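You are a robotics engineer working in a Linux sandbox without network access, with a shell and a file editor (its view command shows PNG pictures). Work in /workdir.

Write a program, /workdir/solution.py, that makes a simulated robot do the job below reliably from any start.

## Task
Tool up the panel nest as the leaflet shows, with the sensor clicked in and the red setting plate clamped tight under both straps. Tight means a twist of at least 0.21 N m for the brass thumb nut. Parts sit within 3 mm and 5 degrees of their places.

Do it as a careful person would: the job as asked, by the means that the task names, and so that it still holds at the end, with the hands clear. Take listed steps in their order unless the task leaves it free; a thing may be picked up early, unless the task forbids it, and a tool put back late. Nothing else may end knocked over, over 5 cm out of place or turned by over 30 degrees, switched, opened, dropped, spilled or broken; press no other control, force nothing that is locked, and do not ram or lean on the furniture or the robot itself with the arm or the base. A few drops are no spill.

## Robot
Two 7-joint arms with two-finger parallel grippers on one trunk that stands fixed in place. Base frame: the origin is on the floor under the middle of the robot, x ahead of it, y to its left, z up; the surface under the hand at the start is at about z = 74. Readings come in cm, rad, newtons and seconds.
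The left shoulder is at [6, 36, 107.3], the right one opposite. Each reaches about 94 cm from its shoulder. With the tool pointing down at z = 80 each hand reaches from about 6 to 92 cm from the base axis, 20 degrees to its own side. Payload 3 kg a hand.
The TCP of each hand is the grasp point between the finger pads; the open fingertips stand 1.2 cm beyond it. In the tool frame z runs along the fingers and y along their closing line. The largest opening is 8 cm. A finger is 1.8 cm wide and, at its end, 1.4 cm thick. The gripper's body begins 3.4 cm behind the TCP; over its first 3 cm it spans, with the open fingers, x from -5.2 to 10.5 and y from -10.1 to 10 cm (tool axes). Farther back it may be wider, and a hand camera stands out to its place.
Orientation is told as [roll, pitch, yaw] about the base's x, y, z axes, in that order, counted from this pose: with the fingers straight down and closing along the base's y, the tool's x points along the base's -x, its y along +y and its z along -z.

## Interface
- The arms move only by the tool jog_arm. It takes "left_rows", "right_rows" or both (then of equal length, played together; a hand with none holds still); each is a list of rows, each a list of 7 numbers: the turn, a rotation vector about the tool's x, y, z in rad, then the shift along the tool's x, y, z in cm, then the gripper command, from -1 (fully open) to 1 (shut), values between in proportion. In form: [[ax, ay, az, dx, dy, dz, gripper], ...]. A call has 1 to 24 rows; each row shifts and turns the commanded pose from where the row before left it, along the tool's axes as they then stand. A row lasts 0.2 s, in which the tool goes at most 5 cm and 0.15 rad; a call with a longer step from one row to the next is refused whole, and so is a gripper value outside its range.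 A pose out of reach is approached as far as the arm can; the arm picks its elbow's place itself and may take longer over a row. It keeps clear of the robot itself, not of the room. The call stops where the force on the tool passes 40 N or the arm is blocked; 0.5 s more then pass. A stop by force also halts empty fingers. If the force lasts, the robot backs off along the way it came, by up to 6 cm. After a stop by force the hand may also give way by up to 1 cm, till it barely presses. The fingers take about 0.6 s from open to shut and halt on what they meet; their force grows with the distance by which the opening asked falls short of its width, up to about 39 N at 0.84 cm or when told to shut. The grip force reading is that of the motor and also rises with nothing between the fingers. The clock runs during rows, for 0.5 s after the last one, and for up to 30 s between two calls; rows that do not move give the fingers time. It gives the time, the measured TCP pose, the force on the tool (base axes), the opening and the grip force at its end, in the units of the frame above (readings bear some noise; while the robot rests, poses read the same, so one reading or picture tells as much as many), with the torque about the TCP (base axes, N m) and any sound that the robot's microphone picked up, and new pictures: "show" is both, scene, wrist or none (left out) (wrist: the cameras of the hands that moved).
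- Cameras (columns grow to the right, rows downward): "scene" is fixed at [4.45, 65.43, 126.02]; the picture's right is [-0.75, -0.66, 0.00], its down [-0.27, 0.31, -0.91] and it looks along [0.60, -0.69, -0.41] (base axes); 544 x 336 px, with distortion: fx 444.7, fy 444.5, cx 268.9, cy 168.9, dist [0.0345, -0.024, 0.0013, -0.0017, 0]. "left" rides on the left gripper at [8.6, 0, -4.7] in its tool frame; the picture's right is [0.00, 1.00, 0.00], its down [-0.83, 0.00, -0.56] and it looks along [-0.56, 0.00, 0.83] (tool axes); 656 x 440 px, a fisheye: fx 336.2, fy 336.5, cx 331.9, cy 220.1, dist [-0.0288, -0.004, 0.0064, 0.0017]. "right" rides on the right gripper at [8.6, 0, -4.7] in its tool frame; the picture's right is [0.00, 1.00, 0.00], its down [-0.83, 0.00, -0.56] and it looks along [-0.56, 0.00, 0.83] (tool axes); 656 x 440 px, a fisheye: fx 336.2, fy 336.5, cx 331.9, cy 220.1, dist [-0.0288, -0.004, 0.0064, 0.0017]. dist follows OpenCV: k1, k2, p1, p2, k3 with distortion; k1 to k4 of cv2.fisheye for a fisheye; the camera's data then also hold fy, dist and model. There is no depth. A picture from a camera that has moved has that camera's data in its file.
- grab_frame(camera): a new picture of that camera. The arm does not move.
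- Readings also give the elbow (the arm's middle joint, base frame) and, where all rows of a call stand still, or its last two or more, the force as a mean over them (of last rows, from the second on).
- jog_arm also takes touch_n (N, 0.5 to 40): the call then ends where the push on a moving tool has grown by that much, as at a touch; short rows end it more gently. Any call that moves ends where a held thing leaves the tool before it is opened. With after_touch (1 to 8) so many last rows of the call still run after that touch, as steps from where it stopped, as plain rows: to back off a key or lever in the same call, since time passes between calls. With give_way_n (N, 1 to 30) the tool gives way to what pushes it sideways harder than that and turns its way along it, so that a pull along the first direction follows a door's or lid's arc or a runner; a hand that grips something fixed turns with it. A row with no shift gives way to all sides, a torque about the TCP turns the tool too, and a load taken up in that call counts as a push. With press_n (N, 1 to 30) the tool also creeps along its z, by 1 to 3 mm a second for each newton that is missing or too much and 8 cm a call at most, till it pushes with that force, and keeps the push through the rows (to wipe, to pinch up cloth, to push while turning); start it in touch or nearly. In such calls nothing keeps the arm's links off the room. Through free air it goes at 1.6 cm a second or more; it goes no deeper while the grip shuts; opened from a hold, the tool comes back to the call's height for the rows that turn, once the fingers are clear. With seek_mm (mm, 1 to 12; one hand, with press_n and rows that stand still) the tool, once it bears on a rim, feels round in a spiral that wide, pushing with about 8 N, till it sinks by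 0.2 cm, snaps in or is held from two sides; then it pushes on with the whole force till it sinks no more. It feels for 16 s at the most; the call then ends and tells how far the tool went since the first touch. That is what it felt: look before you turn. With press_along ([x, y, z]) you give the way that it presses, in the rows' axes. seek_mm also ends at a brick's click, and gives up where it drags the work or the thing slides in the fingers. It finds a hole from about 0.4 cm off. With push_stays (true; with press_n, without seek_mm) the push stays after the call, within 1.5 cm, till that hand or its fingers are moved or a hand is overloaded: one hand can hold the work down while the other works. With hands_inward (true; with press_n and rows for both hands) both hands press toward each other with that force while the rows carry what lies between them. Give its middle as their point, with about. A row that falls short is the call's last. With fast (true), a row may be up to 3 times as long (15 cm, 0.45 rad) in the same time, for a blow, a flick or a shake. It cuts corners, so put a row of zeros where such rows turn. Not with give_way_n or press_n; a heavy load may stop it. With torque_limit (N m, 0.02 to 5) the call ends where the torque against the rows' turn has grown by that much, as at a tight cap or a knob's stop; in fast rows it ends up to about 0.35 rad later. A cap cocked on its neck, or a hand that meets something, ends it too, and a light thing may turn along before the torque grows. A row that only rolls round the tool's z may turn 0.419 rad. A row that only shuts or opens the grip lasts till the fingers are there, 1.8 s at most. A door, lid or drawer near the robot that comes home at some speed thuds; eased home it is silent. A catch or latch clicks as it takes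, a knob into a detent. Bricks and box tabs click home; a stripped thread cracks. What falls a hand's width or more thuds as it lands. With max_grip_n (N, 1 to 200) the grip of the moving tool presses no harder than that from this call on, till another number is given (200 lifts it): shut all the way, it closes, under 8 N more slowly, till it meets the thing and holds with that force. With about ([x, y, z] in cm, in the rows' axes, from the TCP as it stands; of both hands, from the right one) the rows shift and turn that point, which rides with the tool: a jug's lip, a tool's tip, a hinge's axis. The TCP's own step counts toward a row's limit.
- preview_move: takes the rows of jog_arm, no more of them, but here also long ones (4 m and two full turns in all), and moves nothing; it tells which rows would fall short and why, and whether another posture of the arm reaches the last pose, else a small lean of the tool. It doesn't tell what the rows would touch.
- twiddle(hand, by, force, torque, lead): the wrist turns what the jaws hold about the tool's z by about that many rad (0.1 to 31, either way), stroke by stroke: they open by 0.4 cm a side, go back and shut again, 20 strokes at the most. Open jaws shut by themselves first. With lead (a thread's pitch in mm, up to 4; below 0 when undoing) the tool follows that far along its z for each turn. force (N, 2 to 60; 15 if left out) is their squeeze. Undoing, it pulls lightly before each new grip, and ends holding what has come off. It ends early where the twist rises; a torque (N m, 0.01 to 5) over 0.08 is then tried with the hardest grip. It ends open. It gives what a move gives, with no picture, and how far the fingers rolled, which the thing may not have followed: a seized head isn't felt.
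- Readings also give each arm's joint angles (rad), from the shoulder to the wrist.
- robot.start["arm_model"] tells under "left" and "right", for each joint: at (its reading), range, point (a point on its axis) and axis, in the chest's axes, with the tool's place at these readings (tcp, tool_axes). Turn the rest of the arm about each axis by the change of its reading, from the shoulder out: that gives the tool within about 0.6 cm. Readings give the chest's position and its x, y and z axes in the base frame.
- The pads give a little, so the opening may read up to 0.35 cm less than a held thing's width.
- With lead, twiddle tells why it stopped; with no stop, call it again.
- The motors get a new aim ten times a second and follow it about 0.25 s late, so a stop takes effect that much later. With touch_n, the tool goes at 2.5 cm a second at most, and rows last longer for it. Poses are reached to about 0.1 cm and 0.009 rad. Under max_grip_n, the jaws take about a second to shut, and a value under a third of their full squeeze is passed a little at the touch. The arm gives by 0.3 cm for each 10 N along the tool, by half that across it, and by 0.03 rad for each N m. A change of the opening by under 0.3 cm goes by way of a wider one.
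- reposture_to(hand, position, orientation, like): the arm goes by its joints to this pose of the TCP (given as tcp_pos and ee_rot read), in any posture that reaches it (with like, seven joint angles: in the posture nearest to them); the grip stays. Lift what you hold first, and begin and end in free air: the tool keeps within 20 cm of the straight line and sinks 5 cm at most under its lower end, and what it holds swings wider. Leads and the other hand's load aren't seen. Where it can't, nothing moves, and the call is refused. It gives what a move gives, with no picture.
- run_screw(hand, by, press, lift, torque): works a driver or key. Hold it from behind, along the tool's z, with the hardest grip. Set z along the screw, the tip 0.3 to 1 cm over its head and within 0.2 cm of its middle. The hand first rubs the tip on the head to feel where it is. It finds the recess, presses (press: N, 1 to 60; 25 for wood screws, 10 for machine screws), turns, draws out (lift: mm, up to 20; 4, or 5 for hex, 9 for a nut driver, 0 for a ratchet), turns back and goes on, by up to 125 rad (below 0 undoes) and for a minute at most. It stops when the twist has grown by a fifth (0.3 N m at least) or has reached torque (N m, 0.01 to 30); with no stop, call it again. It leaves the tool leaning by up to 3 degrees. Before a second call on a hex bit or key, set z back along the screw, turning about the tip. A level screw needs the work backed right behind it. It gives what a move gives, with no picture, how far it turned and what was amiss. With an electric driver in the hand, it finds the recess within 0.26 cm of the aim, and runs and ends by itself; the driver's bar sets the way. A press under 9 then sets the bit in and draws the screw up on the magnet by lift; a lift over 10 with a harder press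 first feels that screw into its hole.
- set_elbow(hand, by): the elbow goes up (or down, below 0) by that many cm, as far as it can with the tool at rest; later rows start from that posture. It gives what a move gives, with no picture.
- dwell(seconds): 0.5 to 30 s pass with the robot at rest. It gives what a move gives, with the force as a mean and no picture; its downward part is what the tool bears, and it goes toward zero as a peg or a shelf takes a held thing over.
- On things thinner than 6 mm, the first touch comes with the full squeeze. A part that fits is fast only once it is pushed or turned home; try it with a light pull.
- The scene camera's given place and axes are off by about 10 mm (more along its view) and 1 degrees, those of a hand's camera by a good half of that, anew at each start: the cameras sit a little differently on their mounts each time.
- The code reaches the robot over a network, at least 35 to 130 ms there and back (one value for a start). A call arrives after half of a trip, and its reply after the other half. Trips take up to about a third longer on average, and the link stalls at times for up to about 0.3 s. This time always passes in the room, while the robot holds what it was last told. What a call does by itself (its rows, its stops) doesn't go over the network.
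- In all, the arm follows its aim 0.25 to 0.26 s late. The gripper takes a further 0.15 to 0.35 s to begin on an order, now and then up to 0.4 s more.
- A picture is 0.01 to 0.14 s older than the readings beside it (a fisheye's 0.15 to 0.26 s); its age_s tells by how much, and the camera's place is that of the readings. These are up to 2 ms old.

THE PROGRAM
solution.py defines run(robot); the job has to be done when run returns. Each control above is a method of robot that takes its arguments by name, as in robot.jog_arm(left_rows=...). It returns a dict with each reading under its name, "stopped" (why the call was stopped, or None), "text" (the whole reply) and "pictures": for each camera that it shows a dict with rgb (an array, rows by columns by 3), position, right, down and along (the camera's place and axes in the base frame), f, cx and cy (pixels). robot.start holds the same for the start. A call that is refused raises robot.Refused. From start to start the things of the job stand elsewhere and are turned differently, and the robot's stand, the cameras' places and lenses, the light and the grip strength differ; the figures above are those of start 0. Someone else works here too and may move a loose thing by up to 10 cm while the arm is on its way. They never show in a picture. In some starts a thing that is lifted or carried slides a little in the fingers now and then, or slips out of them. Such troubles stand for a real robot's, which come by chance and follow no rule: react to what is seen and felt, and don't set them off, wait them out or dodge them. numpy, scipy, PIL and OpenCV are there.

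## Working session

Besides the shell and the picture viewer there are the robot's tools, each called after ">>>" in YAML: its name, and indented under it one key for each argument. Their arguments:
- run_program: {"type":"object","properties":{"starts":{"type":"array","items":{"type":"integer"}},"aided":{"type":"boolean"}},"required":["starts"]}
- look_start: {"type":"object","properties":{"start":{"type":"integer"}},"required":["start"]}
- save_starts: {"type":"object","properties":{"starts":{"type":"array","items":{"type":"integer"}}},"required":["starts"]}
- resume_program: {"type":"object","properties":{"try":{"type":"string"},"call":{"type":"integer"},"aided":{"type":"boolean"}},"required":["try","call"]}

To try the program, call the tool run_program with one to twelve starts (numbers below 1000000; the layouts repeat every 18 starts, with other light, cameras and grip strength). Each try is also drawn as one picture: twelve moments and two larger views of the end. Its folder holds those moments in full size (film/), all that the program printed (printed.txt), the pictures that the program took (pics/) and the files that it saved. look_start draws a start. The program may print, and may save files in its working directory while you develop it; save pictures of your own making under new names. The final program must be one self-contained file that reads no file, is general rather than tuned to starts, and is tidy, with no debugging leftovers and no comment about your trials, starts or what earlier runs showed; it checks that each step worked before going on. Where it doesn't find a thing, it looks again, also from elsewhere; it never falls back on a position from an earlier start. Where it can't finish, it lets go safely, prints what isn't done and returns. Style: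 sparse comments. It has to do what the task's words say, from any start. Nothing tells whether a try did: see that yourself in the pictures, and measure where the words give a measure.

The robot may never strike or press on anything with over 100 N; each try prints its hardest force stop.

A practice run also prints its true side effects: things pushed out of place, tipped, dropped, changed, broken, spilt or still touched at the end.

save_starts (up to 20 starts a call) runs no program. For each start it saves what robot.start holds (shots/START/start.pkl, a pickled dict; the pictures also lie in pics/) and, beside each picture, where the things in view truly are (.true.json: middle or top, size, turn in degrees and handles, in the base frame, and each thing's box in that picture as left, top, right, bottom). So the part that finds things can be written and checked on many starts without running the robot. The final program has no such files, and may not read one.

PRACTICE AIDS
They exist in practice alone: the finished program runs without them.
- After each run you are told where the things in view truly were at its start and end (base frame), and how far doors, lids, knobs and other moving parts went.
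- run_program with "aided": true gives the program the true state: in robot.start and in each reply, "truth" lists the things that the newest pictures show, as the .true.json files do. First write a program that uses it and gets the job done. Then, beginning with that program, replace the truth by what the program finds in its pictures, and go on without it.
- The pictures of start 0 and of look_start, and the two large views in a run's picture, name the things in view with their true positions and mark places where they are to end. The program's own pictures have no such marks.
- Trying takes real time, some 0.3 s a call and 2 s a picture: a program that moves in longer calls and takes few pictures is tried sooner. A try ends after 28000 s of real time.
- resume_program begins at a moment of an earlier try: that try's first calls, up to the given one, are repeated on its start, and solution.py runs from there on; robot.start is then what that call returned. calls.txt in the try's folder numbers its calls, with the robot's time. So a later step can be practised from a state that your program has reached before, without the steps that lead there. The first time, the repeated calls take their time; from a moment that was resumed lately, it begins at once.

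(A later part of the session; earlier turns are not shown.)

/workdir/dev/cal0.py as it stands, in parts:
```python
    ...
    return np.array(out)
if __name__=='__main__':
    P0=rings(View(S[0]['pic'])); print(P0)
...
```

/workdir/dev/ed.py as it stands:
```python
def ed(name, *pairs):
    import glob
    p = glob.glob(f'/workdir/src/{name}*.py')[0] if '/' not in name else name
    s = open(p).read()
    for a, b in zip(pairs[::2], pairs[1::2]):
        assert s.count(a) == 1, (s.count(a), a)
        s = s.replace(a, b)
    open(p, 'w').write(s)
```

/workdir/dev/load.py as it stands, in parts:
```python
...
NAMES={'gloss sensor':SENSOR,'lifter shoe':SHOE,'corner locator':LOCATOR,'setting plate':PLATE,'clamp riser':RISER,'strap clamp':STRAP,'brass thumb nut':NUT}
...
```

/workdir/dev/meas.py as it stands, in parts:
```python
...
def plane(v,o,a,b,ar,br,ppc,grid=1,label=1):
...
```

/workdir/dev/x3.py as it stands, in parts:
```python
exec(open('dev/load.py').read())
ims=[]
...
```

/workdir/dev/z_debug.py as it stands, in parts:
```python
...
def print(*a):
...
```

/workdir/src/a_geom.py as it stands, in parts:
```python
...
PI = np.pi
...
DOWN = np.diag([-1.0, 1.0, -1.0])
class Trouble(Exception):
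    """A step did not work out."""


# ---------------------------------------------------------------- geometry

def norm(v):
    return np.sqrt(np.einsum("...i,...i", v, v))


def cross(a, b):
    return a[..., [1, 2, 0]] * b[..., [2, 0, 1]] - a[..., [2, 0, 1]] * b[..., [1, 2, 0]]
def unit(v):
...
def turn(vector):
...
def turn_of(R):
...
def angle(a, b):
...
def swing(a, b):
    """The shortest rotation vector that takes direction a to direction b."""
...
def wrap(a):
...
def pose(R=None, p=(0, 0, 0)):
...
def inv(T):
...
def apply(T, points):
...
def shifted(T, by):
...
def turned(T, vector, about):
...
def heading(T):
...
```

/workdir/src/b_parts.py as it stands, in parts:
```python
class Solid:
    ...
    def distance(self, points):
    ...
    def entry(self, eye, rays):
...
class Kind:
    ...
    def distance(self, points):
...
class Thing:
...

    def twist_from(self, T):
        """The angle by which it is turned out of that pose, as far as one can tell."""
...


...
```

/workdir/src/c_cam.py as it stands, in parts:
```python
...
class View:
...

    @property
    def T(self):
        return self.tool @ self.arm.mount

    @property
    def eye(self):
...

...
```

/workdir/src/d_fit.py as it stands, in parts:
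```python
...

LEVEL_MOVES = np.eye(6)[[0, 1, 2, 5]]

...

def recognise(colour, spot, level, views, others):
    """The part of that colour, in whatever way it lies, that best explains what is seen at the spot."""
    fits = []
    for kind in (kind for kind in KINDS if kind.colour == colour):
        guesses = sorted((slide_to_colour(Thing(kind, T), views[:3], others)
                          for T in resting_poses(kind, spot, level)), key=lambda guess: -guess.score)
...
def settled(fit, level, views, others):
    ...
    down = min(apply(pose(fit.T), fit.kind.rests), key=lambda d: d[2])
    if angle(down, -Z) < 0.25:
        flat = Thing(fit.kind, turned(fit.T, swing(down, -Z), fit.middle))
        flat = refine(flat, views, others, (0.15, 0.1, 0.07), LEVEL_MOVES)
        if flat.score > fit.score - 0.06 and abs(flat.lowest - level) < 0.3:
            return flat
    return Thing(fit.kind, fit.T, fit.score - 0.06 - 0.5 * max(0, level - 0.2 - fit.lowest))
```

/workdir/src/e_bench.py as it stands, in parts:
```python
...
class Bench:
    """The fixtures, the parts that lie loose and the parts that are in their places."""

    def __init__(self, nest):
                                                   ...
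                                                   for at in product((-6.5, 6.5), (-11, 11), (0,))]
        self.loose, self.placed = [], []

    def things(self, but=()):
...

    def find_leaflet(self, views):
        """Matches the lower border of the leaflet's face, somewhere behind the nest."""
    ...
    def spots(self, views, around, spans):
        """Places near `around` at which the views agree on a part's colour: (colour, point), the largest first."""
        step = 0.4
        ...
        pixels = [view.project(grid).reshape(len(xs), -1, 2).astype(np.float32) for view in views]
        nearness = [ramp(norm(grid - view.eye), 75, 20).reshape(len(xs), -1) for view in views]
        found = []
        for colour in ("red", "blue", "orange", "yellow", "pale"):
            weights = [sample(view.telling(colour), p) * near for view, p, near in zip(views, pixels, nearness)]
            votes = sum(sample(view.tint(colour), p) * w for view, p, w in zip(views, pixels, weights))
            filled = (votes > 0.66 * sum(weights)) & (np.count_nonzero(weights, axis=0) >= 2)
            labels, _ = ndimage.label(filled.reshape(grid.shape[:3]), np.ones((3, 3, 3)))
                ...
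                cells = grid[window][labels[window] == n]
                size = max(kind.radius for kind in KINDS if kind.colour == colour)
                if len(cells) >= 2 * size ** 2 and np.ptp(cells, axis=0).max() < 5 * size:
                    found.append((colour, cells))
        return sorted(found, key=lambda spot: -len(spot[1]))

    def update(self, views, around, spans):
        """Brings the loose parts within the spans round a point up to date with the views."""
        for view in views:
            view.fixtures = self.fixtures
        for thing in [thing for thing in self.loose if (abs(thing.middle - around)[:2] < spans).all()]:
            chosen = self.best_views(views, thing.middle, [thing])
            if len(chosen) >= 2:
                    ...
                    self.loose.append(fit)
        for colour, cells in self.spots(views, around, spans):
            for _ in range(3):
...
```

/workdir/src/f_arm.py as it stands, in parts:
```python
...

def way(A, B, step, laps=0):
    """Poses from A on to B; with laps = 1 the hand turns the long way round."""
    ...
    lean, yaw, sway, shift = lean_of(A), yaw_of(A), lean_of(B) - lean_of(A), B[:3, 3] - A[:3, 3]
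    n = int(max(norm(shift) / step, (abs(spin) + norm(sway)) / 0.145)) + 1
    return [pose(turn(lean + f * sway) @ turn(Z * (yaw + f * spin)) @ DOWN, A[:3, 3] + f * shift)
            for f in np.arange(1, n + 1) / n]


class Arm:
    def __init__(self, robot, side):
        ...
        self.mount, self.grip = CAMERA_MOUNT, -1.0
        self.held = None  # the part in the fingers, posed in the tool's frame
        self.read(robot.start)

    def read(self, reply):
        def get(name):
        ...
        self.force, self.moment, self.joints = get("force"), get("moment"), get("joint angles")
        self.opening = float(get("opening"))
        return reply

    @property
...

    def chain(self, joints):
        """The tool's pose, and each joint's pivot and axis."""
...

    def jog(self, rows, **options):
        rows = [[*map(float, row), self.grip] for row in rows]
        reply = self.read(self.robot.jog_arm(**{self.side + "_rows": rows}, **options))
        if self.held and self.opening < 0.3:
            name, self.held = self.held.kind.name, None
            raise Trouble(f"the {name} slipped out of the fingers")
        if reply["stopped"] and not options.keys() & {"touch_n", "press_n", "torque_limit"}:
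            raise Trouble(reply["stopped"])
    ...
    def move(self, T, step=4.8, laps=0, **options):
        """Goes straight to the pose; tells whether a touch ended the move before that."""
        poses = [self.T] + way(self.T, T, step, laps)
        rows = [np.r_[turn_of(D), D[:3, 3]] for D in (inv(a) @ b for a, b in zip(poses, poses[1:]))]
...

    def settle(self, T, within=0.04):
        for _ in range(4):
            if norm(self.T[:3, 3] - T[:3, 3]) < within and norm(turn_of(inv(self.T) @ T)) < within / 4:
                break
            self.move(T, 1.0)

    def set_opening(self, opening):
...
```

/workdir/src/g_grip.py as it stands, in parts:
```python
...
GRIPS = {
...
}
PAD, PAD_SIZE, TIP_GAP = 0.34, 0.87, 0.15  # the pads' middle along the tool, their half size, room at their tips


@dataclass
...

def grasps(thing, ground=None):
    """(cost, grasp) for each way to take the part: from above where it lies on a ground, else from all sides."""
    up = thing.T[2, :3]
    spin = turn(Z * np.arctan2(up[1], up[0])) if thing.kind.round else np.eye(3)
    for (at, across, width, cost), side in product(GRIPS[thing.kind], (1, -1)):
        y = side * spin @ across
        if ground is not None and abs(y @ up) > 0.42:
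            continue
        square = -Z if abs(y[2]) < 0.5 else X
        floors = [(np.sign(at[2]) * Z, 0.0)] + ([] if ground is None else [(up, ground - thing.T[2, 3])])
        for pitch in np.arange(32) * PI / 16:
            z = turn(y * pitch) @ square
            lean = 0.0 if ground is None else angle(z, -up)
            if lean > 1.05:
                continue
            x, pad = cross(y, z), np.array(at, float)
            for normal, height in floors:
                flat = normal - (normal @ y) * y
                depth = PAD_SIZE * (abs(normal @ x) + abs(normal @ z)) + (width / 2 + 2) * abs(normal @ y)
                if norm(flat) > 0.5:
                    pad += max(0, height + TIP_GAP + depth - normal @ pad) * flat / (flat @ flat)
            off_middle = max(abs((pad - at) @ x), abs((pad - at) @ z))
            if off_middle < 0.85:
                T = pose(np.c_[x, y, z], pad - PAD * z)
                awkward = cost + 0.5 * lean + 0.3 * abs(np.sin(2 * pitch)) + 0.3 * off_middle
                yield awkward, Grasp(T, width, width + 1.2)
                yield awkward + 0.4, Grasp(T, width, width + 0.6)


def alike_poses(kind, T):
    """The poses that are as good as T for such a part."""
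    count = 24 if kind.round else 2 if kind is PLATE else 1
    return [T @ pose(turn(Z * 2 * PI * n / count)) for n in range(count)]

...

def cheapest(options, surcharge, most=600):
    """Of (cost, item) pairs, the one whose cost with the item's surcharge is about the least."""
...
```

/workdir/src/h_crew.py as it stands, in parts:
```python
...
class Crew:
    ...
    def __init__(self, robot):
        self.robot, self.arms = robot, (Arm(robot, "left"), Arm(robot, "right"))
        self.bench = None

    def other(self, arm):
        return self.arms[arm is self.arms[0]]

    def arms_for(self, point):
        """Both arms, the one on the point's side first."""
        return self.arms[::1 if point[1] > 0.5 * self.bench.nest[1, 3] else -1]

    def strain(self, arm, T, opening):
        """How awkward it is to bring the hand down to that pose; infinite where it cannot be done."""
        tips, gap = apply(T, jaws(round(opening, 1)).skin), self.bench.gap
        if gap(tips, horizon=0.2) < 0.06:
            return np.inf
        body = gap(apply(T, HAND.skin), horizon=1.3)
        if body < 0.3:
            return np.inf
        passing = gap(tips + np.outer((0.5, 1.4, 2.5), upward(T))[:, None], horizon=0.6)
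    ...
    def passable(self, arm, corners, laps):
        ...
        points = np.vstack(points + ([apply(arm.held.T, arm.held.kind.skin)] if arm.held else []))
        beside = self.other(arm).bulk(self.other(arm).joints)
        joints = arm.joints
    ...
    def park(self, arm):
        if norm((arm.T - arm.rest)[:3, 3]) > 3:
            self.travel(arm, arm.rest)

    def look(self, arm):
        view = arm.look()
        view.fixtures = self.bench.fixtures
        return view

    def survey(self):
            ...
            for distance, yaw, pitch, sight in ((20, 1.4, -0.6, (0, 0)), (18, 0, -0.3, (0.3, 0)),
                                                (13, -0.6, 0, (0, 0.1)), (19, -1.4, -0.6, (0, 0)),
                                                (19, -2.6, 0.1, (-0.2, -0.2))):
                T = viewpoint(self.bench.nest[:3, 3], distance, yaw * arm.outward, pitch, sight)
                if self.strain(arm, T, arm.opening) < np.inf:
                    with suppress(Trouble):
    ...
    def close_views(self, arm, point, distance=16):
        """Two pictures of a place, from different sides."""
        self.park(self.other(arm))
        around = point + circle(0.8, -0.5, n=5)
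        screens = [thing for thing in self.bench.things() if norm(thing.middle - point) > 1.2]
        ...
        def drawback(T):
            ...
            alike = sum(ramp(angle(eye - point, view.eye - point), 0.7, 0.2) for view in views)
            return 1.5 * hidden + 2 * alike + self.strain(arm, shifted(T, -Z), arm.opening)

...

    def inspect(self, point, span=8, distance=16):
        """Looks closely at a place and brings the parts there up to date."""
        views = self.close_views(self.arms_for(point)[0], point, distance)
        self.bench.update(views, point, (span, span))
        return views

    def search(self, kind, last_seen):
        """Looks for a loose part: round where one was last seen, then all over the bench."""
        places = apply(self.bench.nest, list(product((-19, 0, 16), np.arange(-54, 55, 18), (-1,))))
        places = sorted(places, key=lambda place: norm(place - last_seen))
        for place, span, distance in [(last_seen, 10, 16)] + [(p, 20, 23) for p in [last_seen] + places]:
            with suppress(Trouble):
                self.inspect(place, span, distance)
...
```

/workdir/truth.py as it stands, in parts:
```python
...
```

View /workdir/pics/a.png

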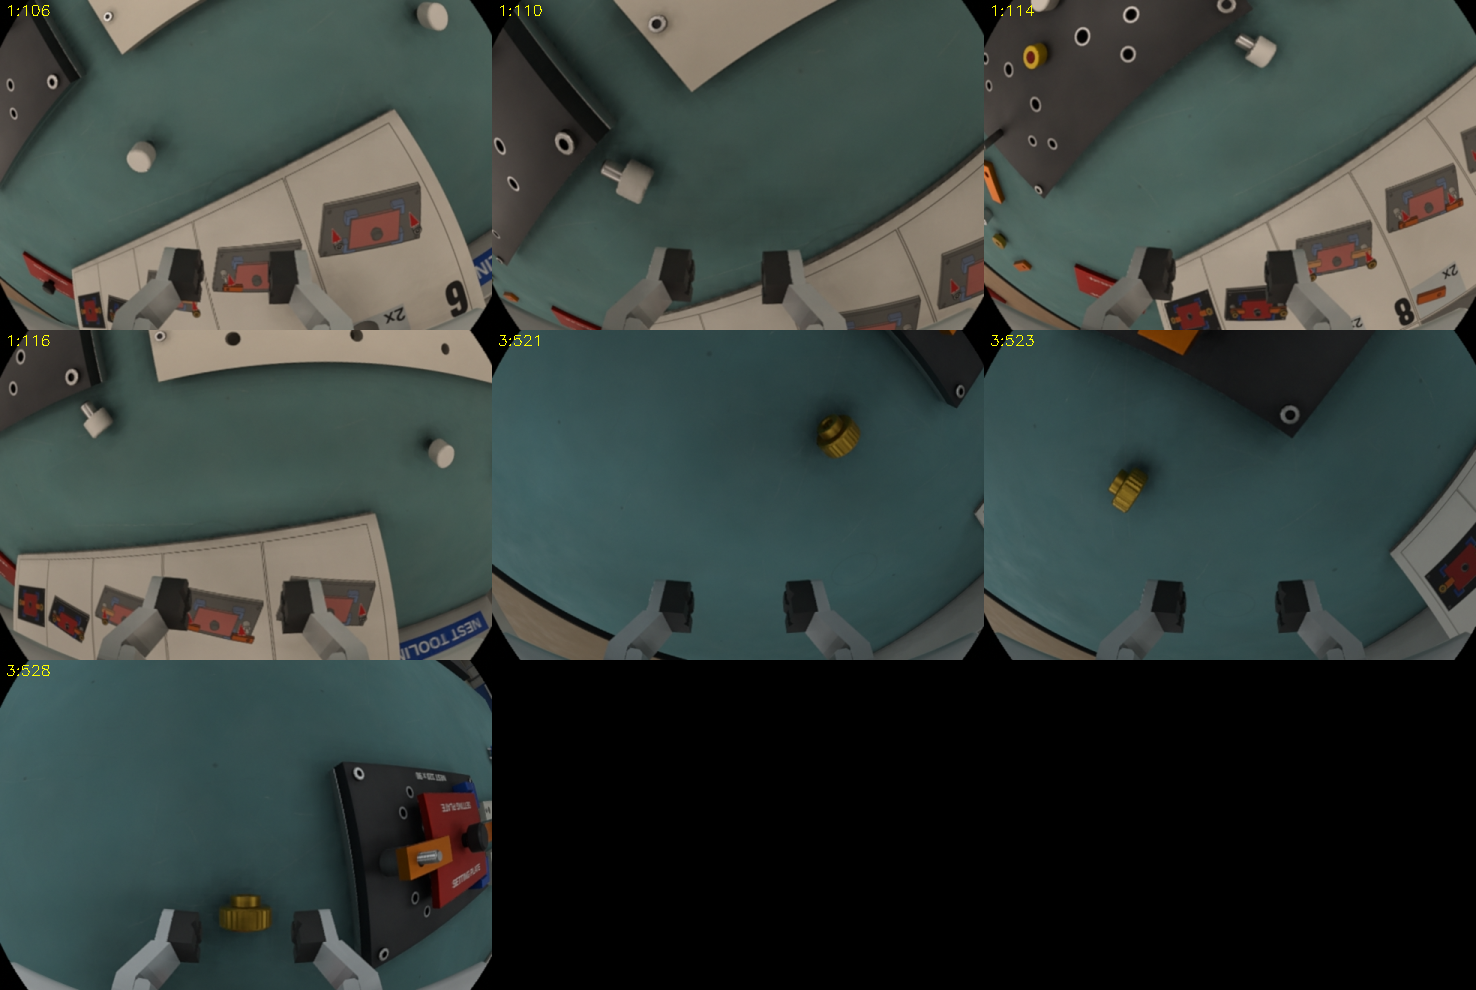

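```bash
cd /workdir && python - <<'E'
exec(open('dev/ed.py').read())
ed('a_','''    """A step did not work out."""
''','''    """A step did not work out."""


class Lost(Trouble):
    """A part is not where it should be."""

    def __init__(self, message, where):
        super().__init__(message)
        self.where = where
''')
ed('d_','LEVEL_MOVES = np.eye(6)[[0, 1, 2, 5]]','LEVEL_MOVES = np.eye(6)[[0, 1, 5]]',
'''def recognise(colour, spot, level, views, others):
    """The part of that colour, in whatever way it lies, that best explains what is seen at the spot."""
    fits = []
    for kind in (kind for kind in KINDS if kind.colour == colour):
''','''def recognise(kinds, spot, level, views, others):
    """The part of one of the kinds, in whatever way it lies, that best explains what is seen at the spot."""
    fits = []
    for kind in kinds:
''','''    if angle(down, -Z) < 0.25:
        flat = Thing(fit.kind, turned(fit.T, swing(down, -Z), fit.middle))
        flat = refine(flat, views, others, (0.15, 0.1, 0.07), LEVEL_MOVES)
        if flat.score > fit.score - 0.06 and abs(flat.lowest - level) < 0.3:
            return flat
''','''    if angle(down, -Z) < 0.25:
        flat = Thing(fit.kind, turned(fit.T, swing(down, -Z), fit.middle))
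        flat = refine(flat, views, others, (0.15, 0.1, 0.07), np.eye(6)[[0, 1, 2, 5]])
        if flat.score > fit.score - 0.08 and abs(flat.lowest - level) < 0.3:
            laid = Thing(fit.kind, shifted(flat.T, Z * (level - flat.lowest)))
            return Thing(fit.kind, refine(laid, views, others, (0.2, 0.15), LEVEL_MOVES).T, flat.score)
''')
ed('e_','''    """The fixtures, the parts that lie loose and the parts that are in their places."""''',
'''    """The fixtures, the parts that lie loose, those that are in their places, and the places to fill next."""''',
'''        self.loose, self.placed = [], []
''','''        self.loose, self.placed, self.wanted = [], [], []
        self.due = list(KINDS)
''','''        nearness = [ramp(norm(grid - view.eye), 75, 20).reshape(len(xs), -1) for view in views]
''','''        nearness = [ramp(norm(grid - view.eye), 75, 20) for view in views]
        for (view, near), base in product(zip(views, nearness), self.bases):
            beside = norm(grid - base.middle) < base.kind.radius + 4
            near[beside] *= base.entry(view.eye, grid[beside] - view.eye) > 1
        nearness = [near.reshape(len(xs), -1) for near in nearness]
''','''        for colour in ("red", "blue", "orange", "yellow", "pale"):
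''','''        for colour in sorted({kind.colour for kind in self.due}):
            kinds = [kind for kind in self.due if kind.colour == colour]
            size = max(kind.radius for kind in kinds)
''','''(np.count_nonzero(weights, axis=0) >= 2)''','''(sum(weights) > 0.75)''',
'''                size = max(kind.radius for kind in KINDS if kind.colour == colour)
''','','found.append((colour, cells))','found.append((kinds, cells))',
'''a part's colour: (colour, point), the largest first."""''','''a part's colour: (kinds, cells), the largest first."""''',
'''        for thing in [thing for thing in self.loose if (abs(thing.middle - around)[:2] < spans).all()]:
''','''        for place in [place for place in self.wanted if (abs(place.middle - around)[:2] < spans).all()]:
            self.check_place(place, views)
        for thing in [thing for thing in self.loose if (abs(thing.middle - around)[:2] < spans).all()]:
''','for colour, cells in self.spots','for kinds, cells in self.spots','recognise(colour, spot','recognise(kinds, spot',
'''    def update(self, views, around, spans):
''','''    def at_place(self, place, views):
        """The part as it sits in or over that place, as far as the views show one."""
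        kind, others = place.kind, [thing for thing in self.things() if not thing.same_as(place)]
        freedoms = [np.r_[Z, 0, 0, 0]] + [np.r_[cross(Z, place.middle - place.T[:3, 3]), Z]] * (kind is STRAP)
        fit = refine(place, views, others, (0.2, 0.15, 0.1, 0.07), freedoms)
        if fit.score < 0.6:
            for height, yaw in product((0, 0.4, 0.8), np.arange(24 if kind is STRAP else 1) * PI / 12):
                guess = Thing(kind, place.T @ pose(turn(Z * yaw), Z * height))
                guess = refine(guess, views, others, freedoms=freedoms if len(views) < 2 or yaw else None)
                fit = guess if guess.score > fit.score + 0.1 else fit
        return fit

    def check_place(self, place, views):
        """Notes whether the place is filled, or a part is stuck on its way there."""
        fit = self.at_place(place, views)
        if fit.score > SURE:
            self.loose = [thing for thing in self.loose if not thing.same_as(fit)]
            if norm(fit.middle - place.middle) < 0.22 and fit.twist_from(place.T) < 0.12:
                self.wanted.remove(place)
                self.placed.append(place)
            elif len(views) > 1:
                self.loose.append(fit)

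    def update(self, views, around, spans):
''')
ed('b_','''    def twist_from(self, T):''','''    def same_as(self, other):
        return self.kind is other.kind and norm(self.middle - other.middle) < self.kind.radius

    def twist_from(self, T):''')
ed('f_','''    n = int(max(norm(shift) / step, (abs(spin) + norm(sway)) / 0.145)) + 1
    return [pose(turn(lean + f * sway) @ turn(Z * (yaw + f * spin)) @ DOWN, A[:3, 3] + f * shift)
            for f in np.arange(1, n + 1) / n]
''','''    length = max(norm(shift) / step, (abs(spin) + norm(sway)) / 0.145)
    steps = [0.4, *np.ones(int(max(0, length - 0.45))), 0.6, 0.3, 0.15] if eased else np.ones(int(length) + 1)
    return [pose(turn(lean + f * sway) @ turn(Z * (yaw + f * spin)) @ DOWN, A[:3, 3] + f * shift)
            for f in np.cumsum(steps) / sum(steps)]
''','def way(A, B, step, laps=0):','def way(A, B, step, laps=0, eased=False):',
'''        self.held = None  # the part in the fingers, posed in the tool's frame
        self.read(robot.start)
''','''        self.held = None  # the part in the fingers, posed in the tool's frame
        self.partner, self.heard = None, ""
        self.read(robot.start)
''','''        self.opening = float(get("opening"))
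        return reply
''','''        self.opening = float(get("opening"))
''','''    def jog(self, rows, **options):
        rows = [[*map(float, row), self.grip] for row in rows]
        reply = self.read(self.robot.jog_arm(**{self.side + "_rows": rows}, **options))
        if self.held and self.opening < 0.3:
            name, self.held = self.held.kind.name, None
            raise Trouble(f"the {name} slipped out of the fingers")
        if reply["stopped"]''','''    def order(self, control, **arguments):
        try:
            reply = getattr(self.robot, control)(**arguments)
        except self.robot.Refused as refusal:
            raise Trouble(f"refused: {refusal}") from None
        self.read(reply)
        self.partner.read(reply)
        self.heard += str(reply.get("heard", ""))
        for arm in (self, self.partner):
            if arm.held and arm.opening < 0.3:
                part, arm.held = arm.load, None
                raise Lost(f"the {part.kind.name} slipped out of the fingers", part.middle)
        return reply

    def jog(self, rows, **options):
        rows = [[*map(float, row), self.grip] for row in rows]
        reply = self.order("jog_arm", **{self.side + "_rows": rows}, **options)
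        if reply["stopped"]''','way(self.T, T, step, laps)','way(self.T, T, step, laps, eased=step > 2)',
'''    def settle(self, T, within=0.04):
        for _ in range(4):
            if norm(self.T[:3, 3] - T[:3, 3]) < within and norm(turn_of(inv(self.T) @ T)) < within / 4:
                break
            self.move(T, 1.0)
''','''    def settle(self, T):
        for _ in range(3):
            if norm(self.T[:3, 3] - T[:3, 3]) > 0.12 or norm(turn_of(inv(self.T) @ T)) > 0.015:
                self.move(T, 1.0)

    def press(self, force, **options):
        """Pushes straight down."""
        return self.wait(5, press_n=force, press_along=(-self.T[2, :3]).tolist(), **options)
''')
ed('h_','''        self.robot, self.arms = robot, (Arm(robot, "left"), Arm(robot, "right"))
        self.bench = None

    def other(self, arm):
        return self.arms[arm is self.arms[0]]
''','''        self.arms = left, right = Arm(robot, "left"), Arm(robot, "right")
        left.partner, right.partner = right, left
        self.bench = None
''','self.other(arm).bulk(self.other(arm).joints)','arm.partner.bulk(arm.partner.joints)',
'''    def strain(self, arm, T, opening):
''','''    def strain(self, arm, T, opening, room=0.0):
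''','''        if gap(tips, horizon=0.2) < 0.06:
            return np.inf
        body = gap(apply(T, HAND.skin), horizon=1.3)
        if body < 0.3:
''','''        if gap(tips, horizon=0.2 + room) < 0.06 + room:
            return np.inf
        body = gap(apply(T, HAND.skin), horizon=1.3 + room) - room
        if body < 0.3:
''','''            self.travel(arm, arm.rest)
''','''            self.travel(arm, arm.rest)
            posture = arm.posture(arm.rest)
            if abs(arm.joints - posture).max() > 0.5:
                with suppress(Trouble):
                    arm.order("reposture_to", hand=arm.side, position=arm.rest[:3, 3].tolist(), like=posture.tolist(),
                              orientation=Rotation.from_matrix(arm.rest[:3, :3] @ DOWN).as_euler("xyz").tolist())
''','(13, -0.6, 0, (0, 0.1))','(15, -0.6, 0, (0, 0))','self.strain(arm, T, arm.opening) < np.inf','self.strain(arm, T, arm.opening, 1.2) < np.inf',
'''        self.park(self.other(arm))
''','''        self.park(arm.partner)
''','self.strain(arm, shifted(T, -Z), arm.opening)','self.strain(arm, T, arm.opening, 1.2)')
s=open('src/h_crew.py').read()
s=s[:s.index('    def inspect(')]+'''    def inspect(self, point, span=8, distance=16):
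        """Looks closely at a place and brings the parts there up to date."""
        first, second = self.arms_for(point)
        try:
            views = self.close_views(first, point, distance)
        except Trouble:
            views = self.close_views(second, point, distance)
        self.bench.update(views, point, (span, span))
        return views


'''
s=s.replace('''        """Both arms, the one on the point's side first."""
        return self.arms[::1 if point[1] > 0.5 * self.bench.nest[1, 3] else -1]
''','''        """Both arms; first the one on the point's side, or near the middle the one that is at work."""
        return sorted(self.arms, key=lambda arm: 30 * arm.resting - arm.outward * point[1])
''').replace('if norm((arm.T - arm.rest)[:3, 3]) > 3:','if not arm.resting:')
open('src/h_crew.py','w').write(s)
ed('f_','''    def chain(self, joints):''','''    @property
    def resting(self):
        return norm((self.T - self.rest)[:3, 3]) < 3

    def chain(self, joints):''')
s=open('src/g_grip.py').read()
a=s.index('def grasps('); b=s.index('def alike_poses')
s=s[:a]+'''def grasps(thing, ground=None):
    """(cost, grasp) for each way to take the part: from above where it lies on a ground, else by its top."""
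    up = Z if ground is None else thing.T[2, :3]
    spin = turn(Z * np.arctan2(up[1], up[0])) if thing.kind.round else np.eye(3)
    for (at, across, width, cost), side in product(GRIPS[thing.kind], (1, -1)):
        y = side * spin @ across
        if abs(y @ up) > 0.42:
            continue
        for pitch in np.arange(1 if ground is None else 32) * PI / 16:
            z = turn(y * pitch) @ (-Z if abs(y[2]) < 0.5 else X)
            axes, lean = np.c_[cross(y, z), y, z], angle(z, -up)
            if lean > 1.05:
                continue
            for raised in (0,) if ground is None else (0, 0.6, 1.1, 1.6, 2.1):
                pad = free = pad_above(np.array(at, float), axes, width, np.sign(at[2]) * Z, TIP_GAP)
                if ground is not None:
                    pad = pad_above(free, axes, width, up, ground + TIP_GAP + 0.1 + raised - thing.T[2, 3])
                off_middle = abs((pad - at) @ axes).max()
                if off_middle < 0.87 and not (raised and np.allclose(pad, free)):
                    awkward = cost + 0.5 * lean + 0.3 * abs(np.sin(2 * pitch)) + 0.3 * off_middle + 0.3 * raised
                    for more, dearer in OPENINGS:
                        yield awkward + dearer, Grasp(pose(axes, pad - PAD * z), width, width + more)


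def pad_above(pad, axes, width, normal, height):
    """The pads' middle, moved in their own plane until the fingertips stay above a plane."""
    share = normal @ axes
    depth = abs(share) @ (PAD_SIZE, width / 2 + 2, PAD_SIZE)
    flat = normal - share[1] * axes[:, 1]
    return pad + max(0, height + depth - normal @ pad) * flat / max(0.25, flat @ flat)


'''+s[b:]
s=s.replace('''room at their tips
''','''room at their tips
OPENINGS = (1.2, 0.0), (0.6, 0.4)  # how much wider than a part the fingers open, and how unwelcome that is
''').replace('0.34, 0.87, 0.15','0.34, 0.87, 0.18').replace('most=600','most=1500')
open('src/g_grip.py','w').write(s)
E
cat > src/i_hands.py <<'E'
# ---------------------------------------------------------------- handling the parts

# how far above its seat a part can first touch something
MOUTH = {SENSOR: 1.0, SHOE: 1.1, LOCATOR: 1.0, PLATE: 0.8, RISER: 4.6, STRAP: 2.5, NUT: 0.7}

# ways to put a part back on the bench: its side that goes down, the tilt from which it still settles so, the cost
LANDINGS = {
    SENSOR: [(-Z, 0.0, 0.0), (Z, 0.3, 1.0)],
    SHOE: [(-Z, 0.0, 0.0), (Z, 0.3, 1.0)],
    LOCATOR: [(unit([0.17, 0.17, -0.97]), 0.38, 0.0), (X, 0.5, 1.5), (Y, 0.5, 1.5)],
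    PLATE: [(-Z, 0.0, 0.0)],
    RISER: [(-Z, 0.4, 0.0), (Z, 0.4, 0.0)],
    STRAP: [(-Z, 0.5, 0.0)],
    NUT: [(-Z, 0.25, 0.0)],
}


class Hands(Crew):
    """Plans and carries out the single handling steps."""

    def __init__(self, robot):
        super().__init__(robot)
        self.dice, self.setbacks = np.random.default_rng(0), 0

    def effort(self, arm, T):
        """A small cost for turning the hand; after setbacks also chance, so that other ways get their turn."""
        return 0.04 * abs(wrap(yaw_of(T) - yaw_of(arm.T))) + 0.25 * max(0, self.setbacks - 1) * self.dice.random()

    def taking(self, arm, thing, sequel):
        """The best grasp on a loose part, given the cost of what is to follow: (cost, grasp)."""
        def surcharge(grasp):
            strain = self.strain(arm, thing.T @ grasp.T, grasp.opening)
            if np.isinf(strain):
                return strain
            shape = (grasp.T[2] if thing.kind.round else grasp.T).round(2).tobytes()
            if shape not in known:
                known[shape] = sequel(arm, thing.kind, grasp)[0]
            return strain + known[shape]

        known = {}
        return cheapest([(cost + self.effort(arm, thing.T @ grasp.T), grasp)
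                         for cost, grasp in grasps(thing, self.bench.ground(thing.middle))], surcharge)

    def seating(self, arm, kind, grasp):
        """The best way to seat a part held like that: (cost, (place, its pose there, opening to let go))."""
        options = []
        for place, (more, dearer) in product(self.bench.wanted, OPENINGS):
            for T in alike_poses(kind, place.T):
                lean = norm(lean_of(T @ grasp.T))
                if lean < 1.0:
                    options.append((0.5 * lean + dearer + self.effort(arm, T @ grasp.T), (place, T, grasp.width + more)))
        return cheapest(options, lambda way: self.strain(arm, shifted(way[1] @ grasp.T, 0.1 * Z), way[2]))

    def laying(self, arm, kind, grasp):
        """The best pose in which to put a part held like that on a free spot: (cost, pose)."""
        spot, options = self.bench.free_spot(arm.outward, kind.radius), []
        for down, tolerance, cost in LANDINGS[kind] + [(grasp.T[:3, 2], 0.0, 3.0)]:
            towards = swing(down, grasp.T[:3, 2])
            for tilt, yaw in product({0, tolerance / 2, tolerance}, np.arange(12) * PI / 6):
                R = turn(Z * yaw) @ turn(swing(turn(unit(towards) * tilt) @ down, -Z))
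                T = kind.resting(R, spot, self.bench.level + 0.1)
                lean = norm(lean_of(T @ grasp.T))
                if lean < 1.1:
                    options.append((cost + tilt + 0.5 * lean + self.effort(arm, T @ grasp.T), T))
        return cheapest(options, lambda T: self.strain(arm, T @ grasp.T, grasp.width + 1.6))

    def passing(self, giver, kind, grasp):
        """The best way to pass a part held like that to the other hand: (cost, (its pose, the other's grasp))."""
        def surcharge(option):
            T, second = option
            return self.strain(giver, T @ grasp.T, grasp.width, 1.0) + \
                self.strain(giver.partner, T @ second.T, second.opening, 1.0)

        in_the_way = Thing(jaws(grasp.width), grasp.T), Thing(jaws(grasp.width + 1.2), grasp.T), Thing(HAND, grasp.T)
        options = []
        for cost, second in grasps(Thing(kind, pose())):
            points = apply(second.T, np.vstack([jaws(second.width).skin, jaws(second.opening).skin, HAND.skin]))
            gaps = [thing.gap(points) for thing in in_the_way]
            if second.opening < second.width + 1 or second.T[2, 3] < 1.2 or min(gaps) < 0.15 or gaps[2] < 0.6:
                continue
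            R = turn(swing(second.T[:3, 2] - grasp.T[:3, 2], giver.outward * Y))
            for roll in np.arange(12) * PI / 6:
                T = pose(turn(Y * roll) @ R, (42, 0, self.bench.level + 13))
                lean = max(norm(lean_of(T @ grasp.T)), norm(lean_of(T @ second.T)))
                if lean < 1.7:
                    options.append((cost + 0.3 * lean + 0.3 * ramp(gaps[2], 1.5, 0.6), (T, second)))
        return cheapest(options, surcharge)

    def pick(self, arm, thing, grasp, views):
        self.park(arm.partner)
        T = thing.T @ grasp.T
        rise = upward(T)
        clear = apply(thing.T, thing.kind.corners)[:, 2].max() - apply(T, jaws(1.0).corners)[:, 2].min()
        self.travel(arm, shifted(T, (clear + 2.2) * rise))
        arm.set_opening(grasp.opening)
        arm.move(shifted(T, (clear + 0.7) * rise), 1.0)
        view, others = self.look(arm), self.bench.things([thing])
        fit = refine(thing, views + [view], others, (0.15, 0.12), LEVEL_MOVES[:2 if thing.kind.round else 3])
        check = refine(fit, [view], others, (0.15, 0.1, 0.07), LEVEL_MOVES)
        if check.score < 0.3 or norm(check.middle - fit.middle) > 0.35:
            raise Lost(f"the {thing.kind.name} is no longer where it was", thing.middle)
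        T = fit.T @ grasp.T
        arm.settle(shifted(T, (clear + 0.2) * rise))
        self.close_on(arm, thing.kind, T, grasp)
        self.bench.loose.remove(thing)
        arm.move(shifted(arm.T, 4 * Z), 1.0)
        self.see_held(arm)

    def close_on(self, arm, kind, T, grasp):
        """Goes the last bit to the part, feeling for obstacles, and shuts the fingers on it."""
        nearly = shifted(T, 0.4 * unit((arm.T - T)[:3, 3]))
        if (arm.move(nearly, 0.25, touch_n=5) or arm.move(T, 0.1, touch_n=4)) and norm((arm.T - T)[:3, 3]) > 0.3:
            raise Trouble(f"the fingers met something on their way to the {kind.name}")
        arm.set_opening(0)
        if not grasp.width - 0.4 < arm.opening < grasp.width + 0.2:
            raise Trouble(f"the fingers did not get hold of the {kind.name}")
        miss = inv(arm.T) @ T
        arm.held = Thing(kind, pose(turn(Y * turn_of(miss)), miss[:3, 3] * (1, 0, 1)) @ inv(grasp.T))

    def see_held(self, arm, more_views=()):
        """Looks whether the part has slid or turned in the fingers, and by how much."""
        views, load = [self.look(arm), *more_views], arm.load
        others = self.bench.things() + [Thing(jaws(round(arm.opening + 0.1, 1)), arm.T)] * len(more_views)
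        y = arm.T[:3, 1]
        down = -upward(arm.T) if abs(y[2]) < 0.9 else arm.T[:3, 2]
        freedoms = [np.r_[down, 0, 0, 0], np.r_[cross(y, load.middle - apply(arm.T, 0.7 * Z)), y],
                    np.r_[cross(y, down), 0, 0, 0]] + [np.r_[0, 0, 0, load.T[:3, 2]]] * (load.kind in (LOCATOR, PLATE))
        fit = Thing(load.kind, load.T, agreement(load, views, others))
        starts = [(1, 0, 0), (2, 0, 0), (4, 0, 0), *product((2, 4), (0, 0.4), (0, -0.25, 0.25, -0.5, 0.5))]
        for count, slide, pitch in starts:
            if fit.score < 0.8 - 0.2 * bool(slide or pitch):
                guess = Thing(load.kind, shifted(turned(load.T, pitch * y, load.middle), slide * down))
                guess = refine(guess, views, others, (0.3, 0.2, 0.15, 0.1, 0.07), freedoms[:count])
                if guess.score > max(0.35, fit.score + 0.05 * count):
                    fit = guess
        arm.held = Thing(load.kind, inv(arm.T) @ fit.T, fit.score)

    def planned(self, plan, arm):
        """What the plan makes of the part as it now sits in the fingers."""
        _, choice = plan(arm, arm.held.kind, Grasp(inv(arm.held.T), round(arm.opening + 0.1, 1), arm.opening))
        if choice is None:
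            raise Trouble(f"the {arm.held.kind.name} sits badly in the fingers")
        return choice

    def let_go(self, arm, opening, away):
        arm.held = None
        arm.set_opening(opening)
        arm.move(shifted(arm.T, away), 1.0)

    def put_down(self, arm):
        goal = self.planned(self.laying, arm)
        self.travel(arm, shifted(goal, 4.5 * Z) @ inv(arm.held.T))
        self.see_held(arm)
        T = goal @ inv(arm.held.T)
        arm.move(shifted(T, 0.7 * Z), 0.5, touch_n=4)
        arm.move(shifted(T, -0.3 * Z), 0.08, touch_n=2)
        self.bench.loose.append(arm.load)
        self.let_go(arm, arm.opening + 1.7, 4 * upward(arm.T))

    def hand_over(self, giver):
        taker, kind = giver.partner, giver.held.kind
        meeting, grasp = self.planned(self.passing, giver)
        self.travel(giver, meeting @ inv(giver.held.T))
        self.travel(taker, meeting @ grasp.T @ pose(p=-11 * Z))
        try:
            taker.set_opening(grasp.opening)
            self.see_held(giver)
            taker.move(giver.load.T @ grasp.T @ pose(p=-3 * Z), 2.5)
            self.see_held(giver, [self.look(taker)])
            taker.settle(giver.load.T @ grasp.T @ pose(p=-2.1 * Z))
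            self.close_on(taker, kind, giver.load.T @ grasp.T, grasp)
            self.let_go(giver, giver.opening + 1.2, -6 * giver.T[:3, 2])
        finally:
            if not taker.held:
                taker.set_opening(grasp.opening)
            taker.move(meeting @ grasp.T @ pose(p=-11 * Z), 2.5)
        self.park(giver)
        self.see_held(taker)

    def seat(self, arm):
        """Puts the held part into one of the wanted places, lets go and looks whether it is there."""
        kind = arm.held.kind
        place, goal, opening = self.planned(self.seating, arm)

        def above(height):
            return shifted(goal, height * Z) @ inv(arm.held.T)

        def short():
            return arm.load.T[2, 3] - goal[2, 3]

        self.travel(arm, above(MOUTH[kind] + 2.2))
        for _ in range(3):
            arm.move(above(MOUTH[kind] + 0.9), 1.0)
            self.see_held(arm)
            arm.settle(above(MOUTH[kind] + 0.3))
            arm.heard = ""
            if not arm.move(above(MOUTH[kind] - 0.4), 0.1, touch_n=3):
                arm.move(above(-0.25), 0.12, touch_n=4)
            if short() > 0.15:
                arm.press(8, seek_mm=4)
            if short() < max(0.3, MOUTH[kind] - 0.6):
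                break
        else:
            raise Trouble(f"the {kind.name} did not go in")
        if kind is SENSOR and "snap" not in arm.heard:
            arm.press(16)
        self.let_go(arm, opening, 4 * Z)
        self.bench.check_place(place, [self.look(arm)])
        if place in self.bench.wanted:
            raise Lost(f"the {kind.name} was not seen in its place", place.middle)


E
cat > src/j_job.py <<'E'
# ---------------------------------------------------------------- the job

NUT_START, NUT_SEAT, LEAD = 3.9, 3.1, 1.25  # a nut's height on the first thread and on the strap; the pitch in mm
TIGHT, TWIST = 0.21, 0.29  # the least twist of a tight nut, and the twist aimed at (N m)


class Job(Hands):
    def __init__(self, robot):
        super().__init__(robot)
        self.to_search = []

    def places(self, kind):
        def at(x, y, z=0.0, quarters=0):
            return Thing(kind, self.bench.nest @ pose(turn(Z * quarters * PI / 2), (x, y, z)))

        corners = (1, 1), (-1, 1), (-1, -1), (1, -1)
        return {SENSOR: [at(0, 0)],
                SHOE: [at(2.0 * a, 3.4 * b) for a, b in corners],
                LOCATOR: [at(4.525 * a, 6.025 * b, 0, n) for n, (a, b) in enumerate(corners)],
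                PLATE: [at(0, 0, 1.2)],
                RISER: [at(0, side * STUD_AT) for side in (1, -1)],
                STRAP: [at(0, side * STUD_AT, 2.1, -side) for side in (1, -1)],
                NUT: [at(0, side * STUD_AT, NUT_START) for side in (1, -1)]}[kind]

    def plan_search(self, where=None):
        """Lists where to look for a missing part: round where it was lost, then all over the bench."""
        places = apply(self.bench.nest, list(product((-27, -13, 1, 15), np.arange(-56, 57, 16), (-1,))))
        places += self.dice.uniform(-3, 3, 3) * (1, 1, 0)
        centre = self.bench.nest[:3, 3] if where is None else np.r_[where[:2], self.bench.ground(where) + 1]
        self.to_search = [(place, 16, 20) for place in sorted(places, key=lambda place: norm(place - centre))]
        if where is not None:
            self.to_search[:0] = (centre, 12, 16), (centre, 25, 25)

    def loose(self, kind):
        return [thing for thing in self.bench.loose if thing.kind is kind]

    def advance(self, kind):
        """Brings one part of that kind into its place, or at least nearer to that."""
        for arm in self.arms:
            if arm.held:
                return self.seat(arm) if arm.held.kind is kind else self.put_down(arm)
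        while self.to_search and len(self.loose(kind)) < len(self.bench.wanted):
            with suppress(Trouble):
                self.inspect(*self.to_search.pop(0))
        if not self.bench.wanted:
            return
        if not self.loose(kind):
            self.plan_search()
            raise Trouble(f"no loose {kind.name} was found")
        middle = min((thing.middle for thing in self.loose(kind)),
                     key=lambda p: norm(p - self.bench.nest[:3, 3]) + 30 * (self.setbacks > 2) * self.dice.random())
        views = self.inspect(middle)
        thing = min(self.loose(kind), key=lambda thing: norm(thing.middle - middle), default=None)
        if thing is None or norm(thing.middle - middle) > 3.5:
            raise Lost(f"the {kind.name} is no longer where it was", middle)
        self.handle(thing, views)

    def handle(self, thing, views):
        best = np.inf, None, None, None
        for (extra, sequel), (rank, arm) in product(((0, self.seating), (1.2, self.passing), (2, self.laying)),
                                                    enumerate(self.arms_for(thing.middle))):
            if extra + 0.8 * rank + 0.5 < best[0]:
                cost, grasp = self.taking(arm, thing, sequel)
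                best = min(best, (extra + cost, arm, grasp, sequel), key=lambda plan: plan[0])
        _, arm, grasp, sequel = best
        if grasp is None:
            return self.make_room(thing, views)
        self.pick(arm, thing, grasp, views)
        if sequel == self.laying:
            return self.put_down(arm)
        if sequel == self.passing:
            self.hand_over(arm)
            arm = arm.partner
        self.seat(arm)

    def make_room(self, thing, views):
        """Moves a neighbour away from a part that the fingers cannot get at."""
        for other in sorted(self.bench.loose, key=lambda other: norm(other.middle - thing.middle))[1:]:
            if other.gap(thing.middle[None], 6) < 5:
                for arm in self.arms_for(other.middle):
                    _, grasp = self.taking(arm, other, self.laying)
                    if grasp:
                        self.pick(arm, other, grasp, views)
                        return self.put_down(arm)
        raise Trouble(f"the fingers cannot get at the {thing.kind.name}")

    def recover(self):
        """Gets both hands clear, and puts back on the bench what they hold."""
        for arm in self.arms:
            with suppress(Trouble):
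                if not arm.held and arm.grip == 1:
                    arm.set_opening(arm.opening + 1.0)
                if arm.T[2, 3] < self.bench.level + 10:
                    arm.move(shifted(arm.T, 5 * (Z if arm.held else upward(arm.T))), 1.0)
        for arm in self.arms:
            if arm.held:
                with suppress(Trouble):
                    self.park(arm.partner)
                    self.put_down(arm)

    def persist(self, step, done, tries):
        self.setbacks = 0
        for _ in range(tries):
            if done():
                return
            try:
                step()
                self.setbacks = 0
            except Trouble as trouble:
                print("Setback:", trouble)
                self.setbacks += 1
                self.recover()
                if isinstance(trouble, Lost):
                    self.plan_search(trouble.where)
        if not done():
            raise Trouble("too many setbacks")

    def fill(self, kind):
        self.bench.wanted = self.places(kind)
        self.plan_search()
        self.persist(lambda: self.advance(kind), lambda: not self.bench.wanted, 10 + 5 * len(self.bench.wanted))
        self.bench.due.remove(kind)

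    def reach_down(self, point, opening, yaws=np.arange(12) * PI / 6):
        """Brings a hand, pointing straight down, over the point; gives it with its pose at the point."""
        for arm in self.arms_for(point):
            poses = [tool_pose(point, yaw) for yaw in yaws]
            _, T = cheapest([(self.effort(arm, T), T) for T in poses], lambda T: self.strain(arm, T, opening)
                            + self.strain(arm, shifted(T @ pose(turn(Z)), 3 * Z), opening))
            if T is not None:
                self.park(arm.partner)
                self.travel(arm, shifted(T, 3.5 * Z))
                arm.set_opening(opening)
                arm.settle(shifted(T, 2 * Z))
                return arm, T
        raise Trouble("no hand can get there")

    def click_sensor(self):
        arm, T = self.reach_down(apply(self.bench.nest, 2.2 * Z), 0.0)
        arm.move(shifted(T, -0.2 * Z), 0.12, touch_n=4)
        arm.press(16)
        home = "snap" in arm.heard or abs(arm.T[2, 3] - T[2, 3]) < 0.08
        arm.move(shifted(T, 4 * Z), 1.0)
        if not home:
            raise Trouble("the sensor did not click in")

    def over_nut(self, nut):
        arm, T = self.reach_down(apply(nut.T, 1.7 * Z), 4.2)
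        if arm.move(T, 0.25, touch_n=5):
            raise Trouble("the fingers met something beside the thumb nut")
        return arm

    def run_down(self, nut):
        """Turns a nut down onto its strap; gives it as it then stands."""
        arm = self.over_nut(nut)
        for _ in range(7):
            reply = arm.order("twiddle", hand=arm.side, by=15.5, force=15, torque=0.08, lead=LEAD)
            seen = self.bench.at_place(Thing(NUT, pose(nut.T, (*nut.T[:2, 3], self.bench.nest[2, 3] + NUT_SEAT))), [self.look(arm)])
            print("nut", seen.T[2, 3] - self.bench.nest[2, 3], seen.score)
            if reply["stopped"]:
                break
        self.bench.placed.remove(nut)
        nut = Thing(NUT, pose(nut.T, (*nut.T[:2, 3], self.bench.nest[2, 3] + NUT_SEAT)))
        self.bench.placed.append(nut)
        self.let_go(arm, 4.2, 4 * Z)
        return nut

    def tighten(self, nut):
        arm = self.over_nut(nut)
        arm.set_opening(0)
        for _ in range(14):
            arm.jog([(0, 0, 0.06, 0, 0, 0)] + [np.zeros(6)] * 3)
        arm.wait(10)
        self.let_go(arm, 4.2, 4 * Z)

    def run(self):
        self.survey()
        for kind in KINDS:
            self.fill(kind)
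            if kind is SENSOR and not any("snap" in arm.heard for arm in self.arms):
                self.click_sensor()
        for nut in [self.run_down(nut) for nut in self.bench.placed[-2:]]:
            self.tighten(nut)
        for arm in self.arms:
            self.park(arm)


def run(robot):
    try:
        Job(robot).run()
    except Trouble as trouble:
        print("Not done:", trouble)
E
python - <<'E'
exec(open('/workdir/dev/ed.py').read())
ed('e_','''    def find_leaflet(self, views):''','''    def free_spot(self, side, radius):
        """A place on the mat with much room round it, within easy reach of the arm on that side."""
        spots = np.array(list(product(np.arange(44, 72, 3), side * np.arange(-6, 46, 3), [self.level + 0.5])))
        room = np.min([thing.kind.distance(apply(inv(thing.T), spots)) for thing in self.things()], 0) - radius
        return spots[np.argmax(np.minimum(room, 8) - 0.05 * norm(spots - (50, 20 * side, self.level)))]

    def find_leaflet(self, views):''')
E
cat > dev/t4.py <<'E'
exec(open('dev/load.py').read()); sys.path.insert(0,'/workdir')
from truth import truth
class R: pass
def thing_of(t):
    k=NAMES[t['name']]; tilt=np.radians(t['tilt'])
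    rests=sorted(k.rests,key=lambda d:abs(angle(d,-Z)-tilt)+abs(centre(Thing(k,k.resting(turn(swing(d,-Z)),np.zeros(3),74)))[2]-t['centre'][2]))
    Rm=turn(swing(rests[0],-Z)); Rm=turn(Z*(np.radians(t['yaw']+90*(k is PLATE))-heading(Rm)))@Rm
    T=k.resting(Rm,np.zeros(3),74); return Thing(k,shifted(T,(t['centre']-centre(Thing(k,T)))*[1,1,0]))
class Stop(Exception): pass
def dry(J):
    B=J.bench; out=[]
    def pick(arm,thing,grasp,views):
        out.append(' | %s %s l%.0f w%.1f s%.1f'%(thing.kind.name[-4:],arm.side[0],np.degrees(norm(lean_of(thing.T@grasp.T))),grasp.width,J.strain(arm,thing.T@grasp.T,grasp.opening)))
        B.loose.remove(thing); arm.held=Thing(thing.kind,inv(grasp.T)); arm.opening=grasp.width-.1
    def put_down(arm):
        T=J.planned(J.laying,arm); k=arm.held.kind; down=min(apply(pose(T),k.rests[:5]),key=lambda d:d[2])
        t=Thing(k,k.resting(turn(swing(down,-Z))@T[:3,:3],T[:3,3],B.level)); B.loose.append(t); arm.held=None; out.append(' LAY t%.0f'%np.degrees(t.tilt))
    def hand_over(arm):
        T,g=J.planned(J.passing,arm); arm.partner.held=Thing(arm.held.kind,inv(g.T)); arm.partner.opening=g.width-.1; arm.held=None; out.append(' PASS l%.0f'%np.degrees(norm(lean_of(T@g.T))))
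    def seat(arm):
        p,T,o=J.planned(J.seating,arm); B.wanted.remove(p); B.placed.append(p); out.append(' >l%.0f s%.1f'%(np.degrees(norm(lean_of(T@inv(arm.held.T)))),J.strain(arm,shifted(T@inv(arm.held.T),.1*Z),o))); arm.held=None
    J.pick,J.put_down,J.hand_over,J.seat=pick,put_down,hand_over,seat
    for kind in KINDS:
        B.wanted=J.places(kind)
        for _ in range(9):
            if not J.loose(kind): break
            thing=min(J.loose(kind),key=lambda t:norm(t.middle-B.nest[:3,3])); t0=time.time(); n=len(out)
            try: J.handle(thing,[])
            except Trouble as e: out.append(f' | FAIL {e} {thing.middle-B.nest[:3,3]} t{np.degrees(thing.tilt):.0f}'); B.loose.remove(thing)
            txt=''.join(out[n:]); 
            if time.time()-t0>8: out.append(' %.0fs'%(time.time()-t0))
            elif not any(w in txt for w in ('LAY','PASS','FAIL',' s1','s0.9','s0.8','l4','l5')): del out[n:]
    return ''.join(out)
if __name__=='__main__':
  for s in map(int,sys.argv[1:]):
    D=load(s); r=R(); r.start=pickle.load(open(f'shots/{s}/start.pkl','rb'))
    J=Job(r); J.bench=B=Bench(D['nest']); B.find_leaflet(D['views'][:8])
    B.update(D['views'],apply(B.nest,[3,0,0]),(36,63))
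    print('==',s,len(B.loose),dry(J))
E
(python dev/t4.py 0 4 8 11 & python dev/t4.py 13 14 15 16; wait)
```

```text
== 0 16  | FAIL the fingers cannot get at the corner locator [ 1.709 20.511 -0.406] t28 | ator l l31 w1.2 s0.0 >l45 s0.2
== 4 16  | shoe l l0 w0.8 s0.4 PASS l90 >l0 s0.2 | FAIL the fingers cannot get at the corner locator [ 9.817 -3.456 -0.406] t28
== 8 16  | FAIL the fingers cannot get at the lifter shoe [ 0.588 23.484 -0.3  ] t0 | ator l l46 w1.2 s0.2 >l23 s0.2
== 11 16  | ator l l21 w3.0 s1.2 >l11 s0.0 | ator r l19 w3.0 s1.0 >l23 s0.0 | ator l l45 w2.0 s0.0 PASS l47 >l0 s1.0
== 13 16  | shoe l l0 w0.8 s0.0 PASS l90 >l0 s0.2 10s
== 14 16  | shoe r l11 w0.8 s0.0 PASS l85 >l0 s0.0
== 15 16  | shoe l l0 w0.8 s0.5 PASS l47 >l0 s0.0 | shoe l l0 w0.8 s0.0 PASS l90 >l0 s0.2 9s | shoe l l0 w0.8 s0.0 PASS l90 >l0 s0.2 9sTraceback (most recent call last):
  File "/workdir/dev/t4.py", line 28, in dry
    try: J.handle(thing,[])
         ~~~~~~~~^^^^^^^^^^
  File "/workdir/src/j_job.py", line 74, in handle
    self.seat(arm)
    ~~~~~~~~~^^^^^
  File "/workdir/dev/t4.py", line 21, in seat
    p,T,o=J.planned(J.seating,arm); B.wanted.remove(p); B.placed.append(p); out.append(' >l%.0f s%.1f'%(np.degrees(norm(lean_of(T@inv(arm.held.T)))),J.strain(arm,shifted(T@inv(arm.held.T),.1*Z),o))); arm.held=None
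          ~~~~~~~~~^^^^^^^^^^^^^^^
  File "/workdir/src/i_hands.py", line 142, in planned
    raise Trouble(f"the {arm.held.kind.name} sits badly in the fingers")
Trouble: the corner locator sits badly in the fingers

During handling of the above exception, another exception occurred:

Traceback (most recent call last):
  File "/workdir/dev/t4.py", line 39, in <module>
    print('==',s,len(B.loose),dry(J))
                              ~~~^^^
  File "/workdir/dev/t4.py", line 29, in dry
    except Trouble as e: out.append(f' | FAIL {e} {thing.middle-B.nest[:3,3]} t{np.degrees(thing.tilt):.0f}'); B.loose.remove(thing)
                                                                                                               ~~~~~~~~~~~~~~^^^^^^^
ValueError: list.remove(x): x not in list
```

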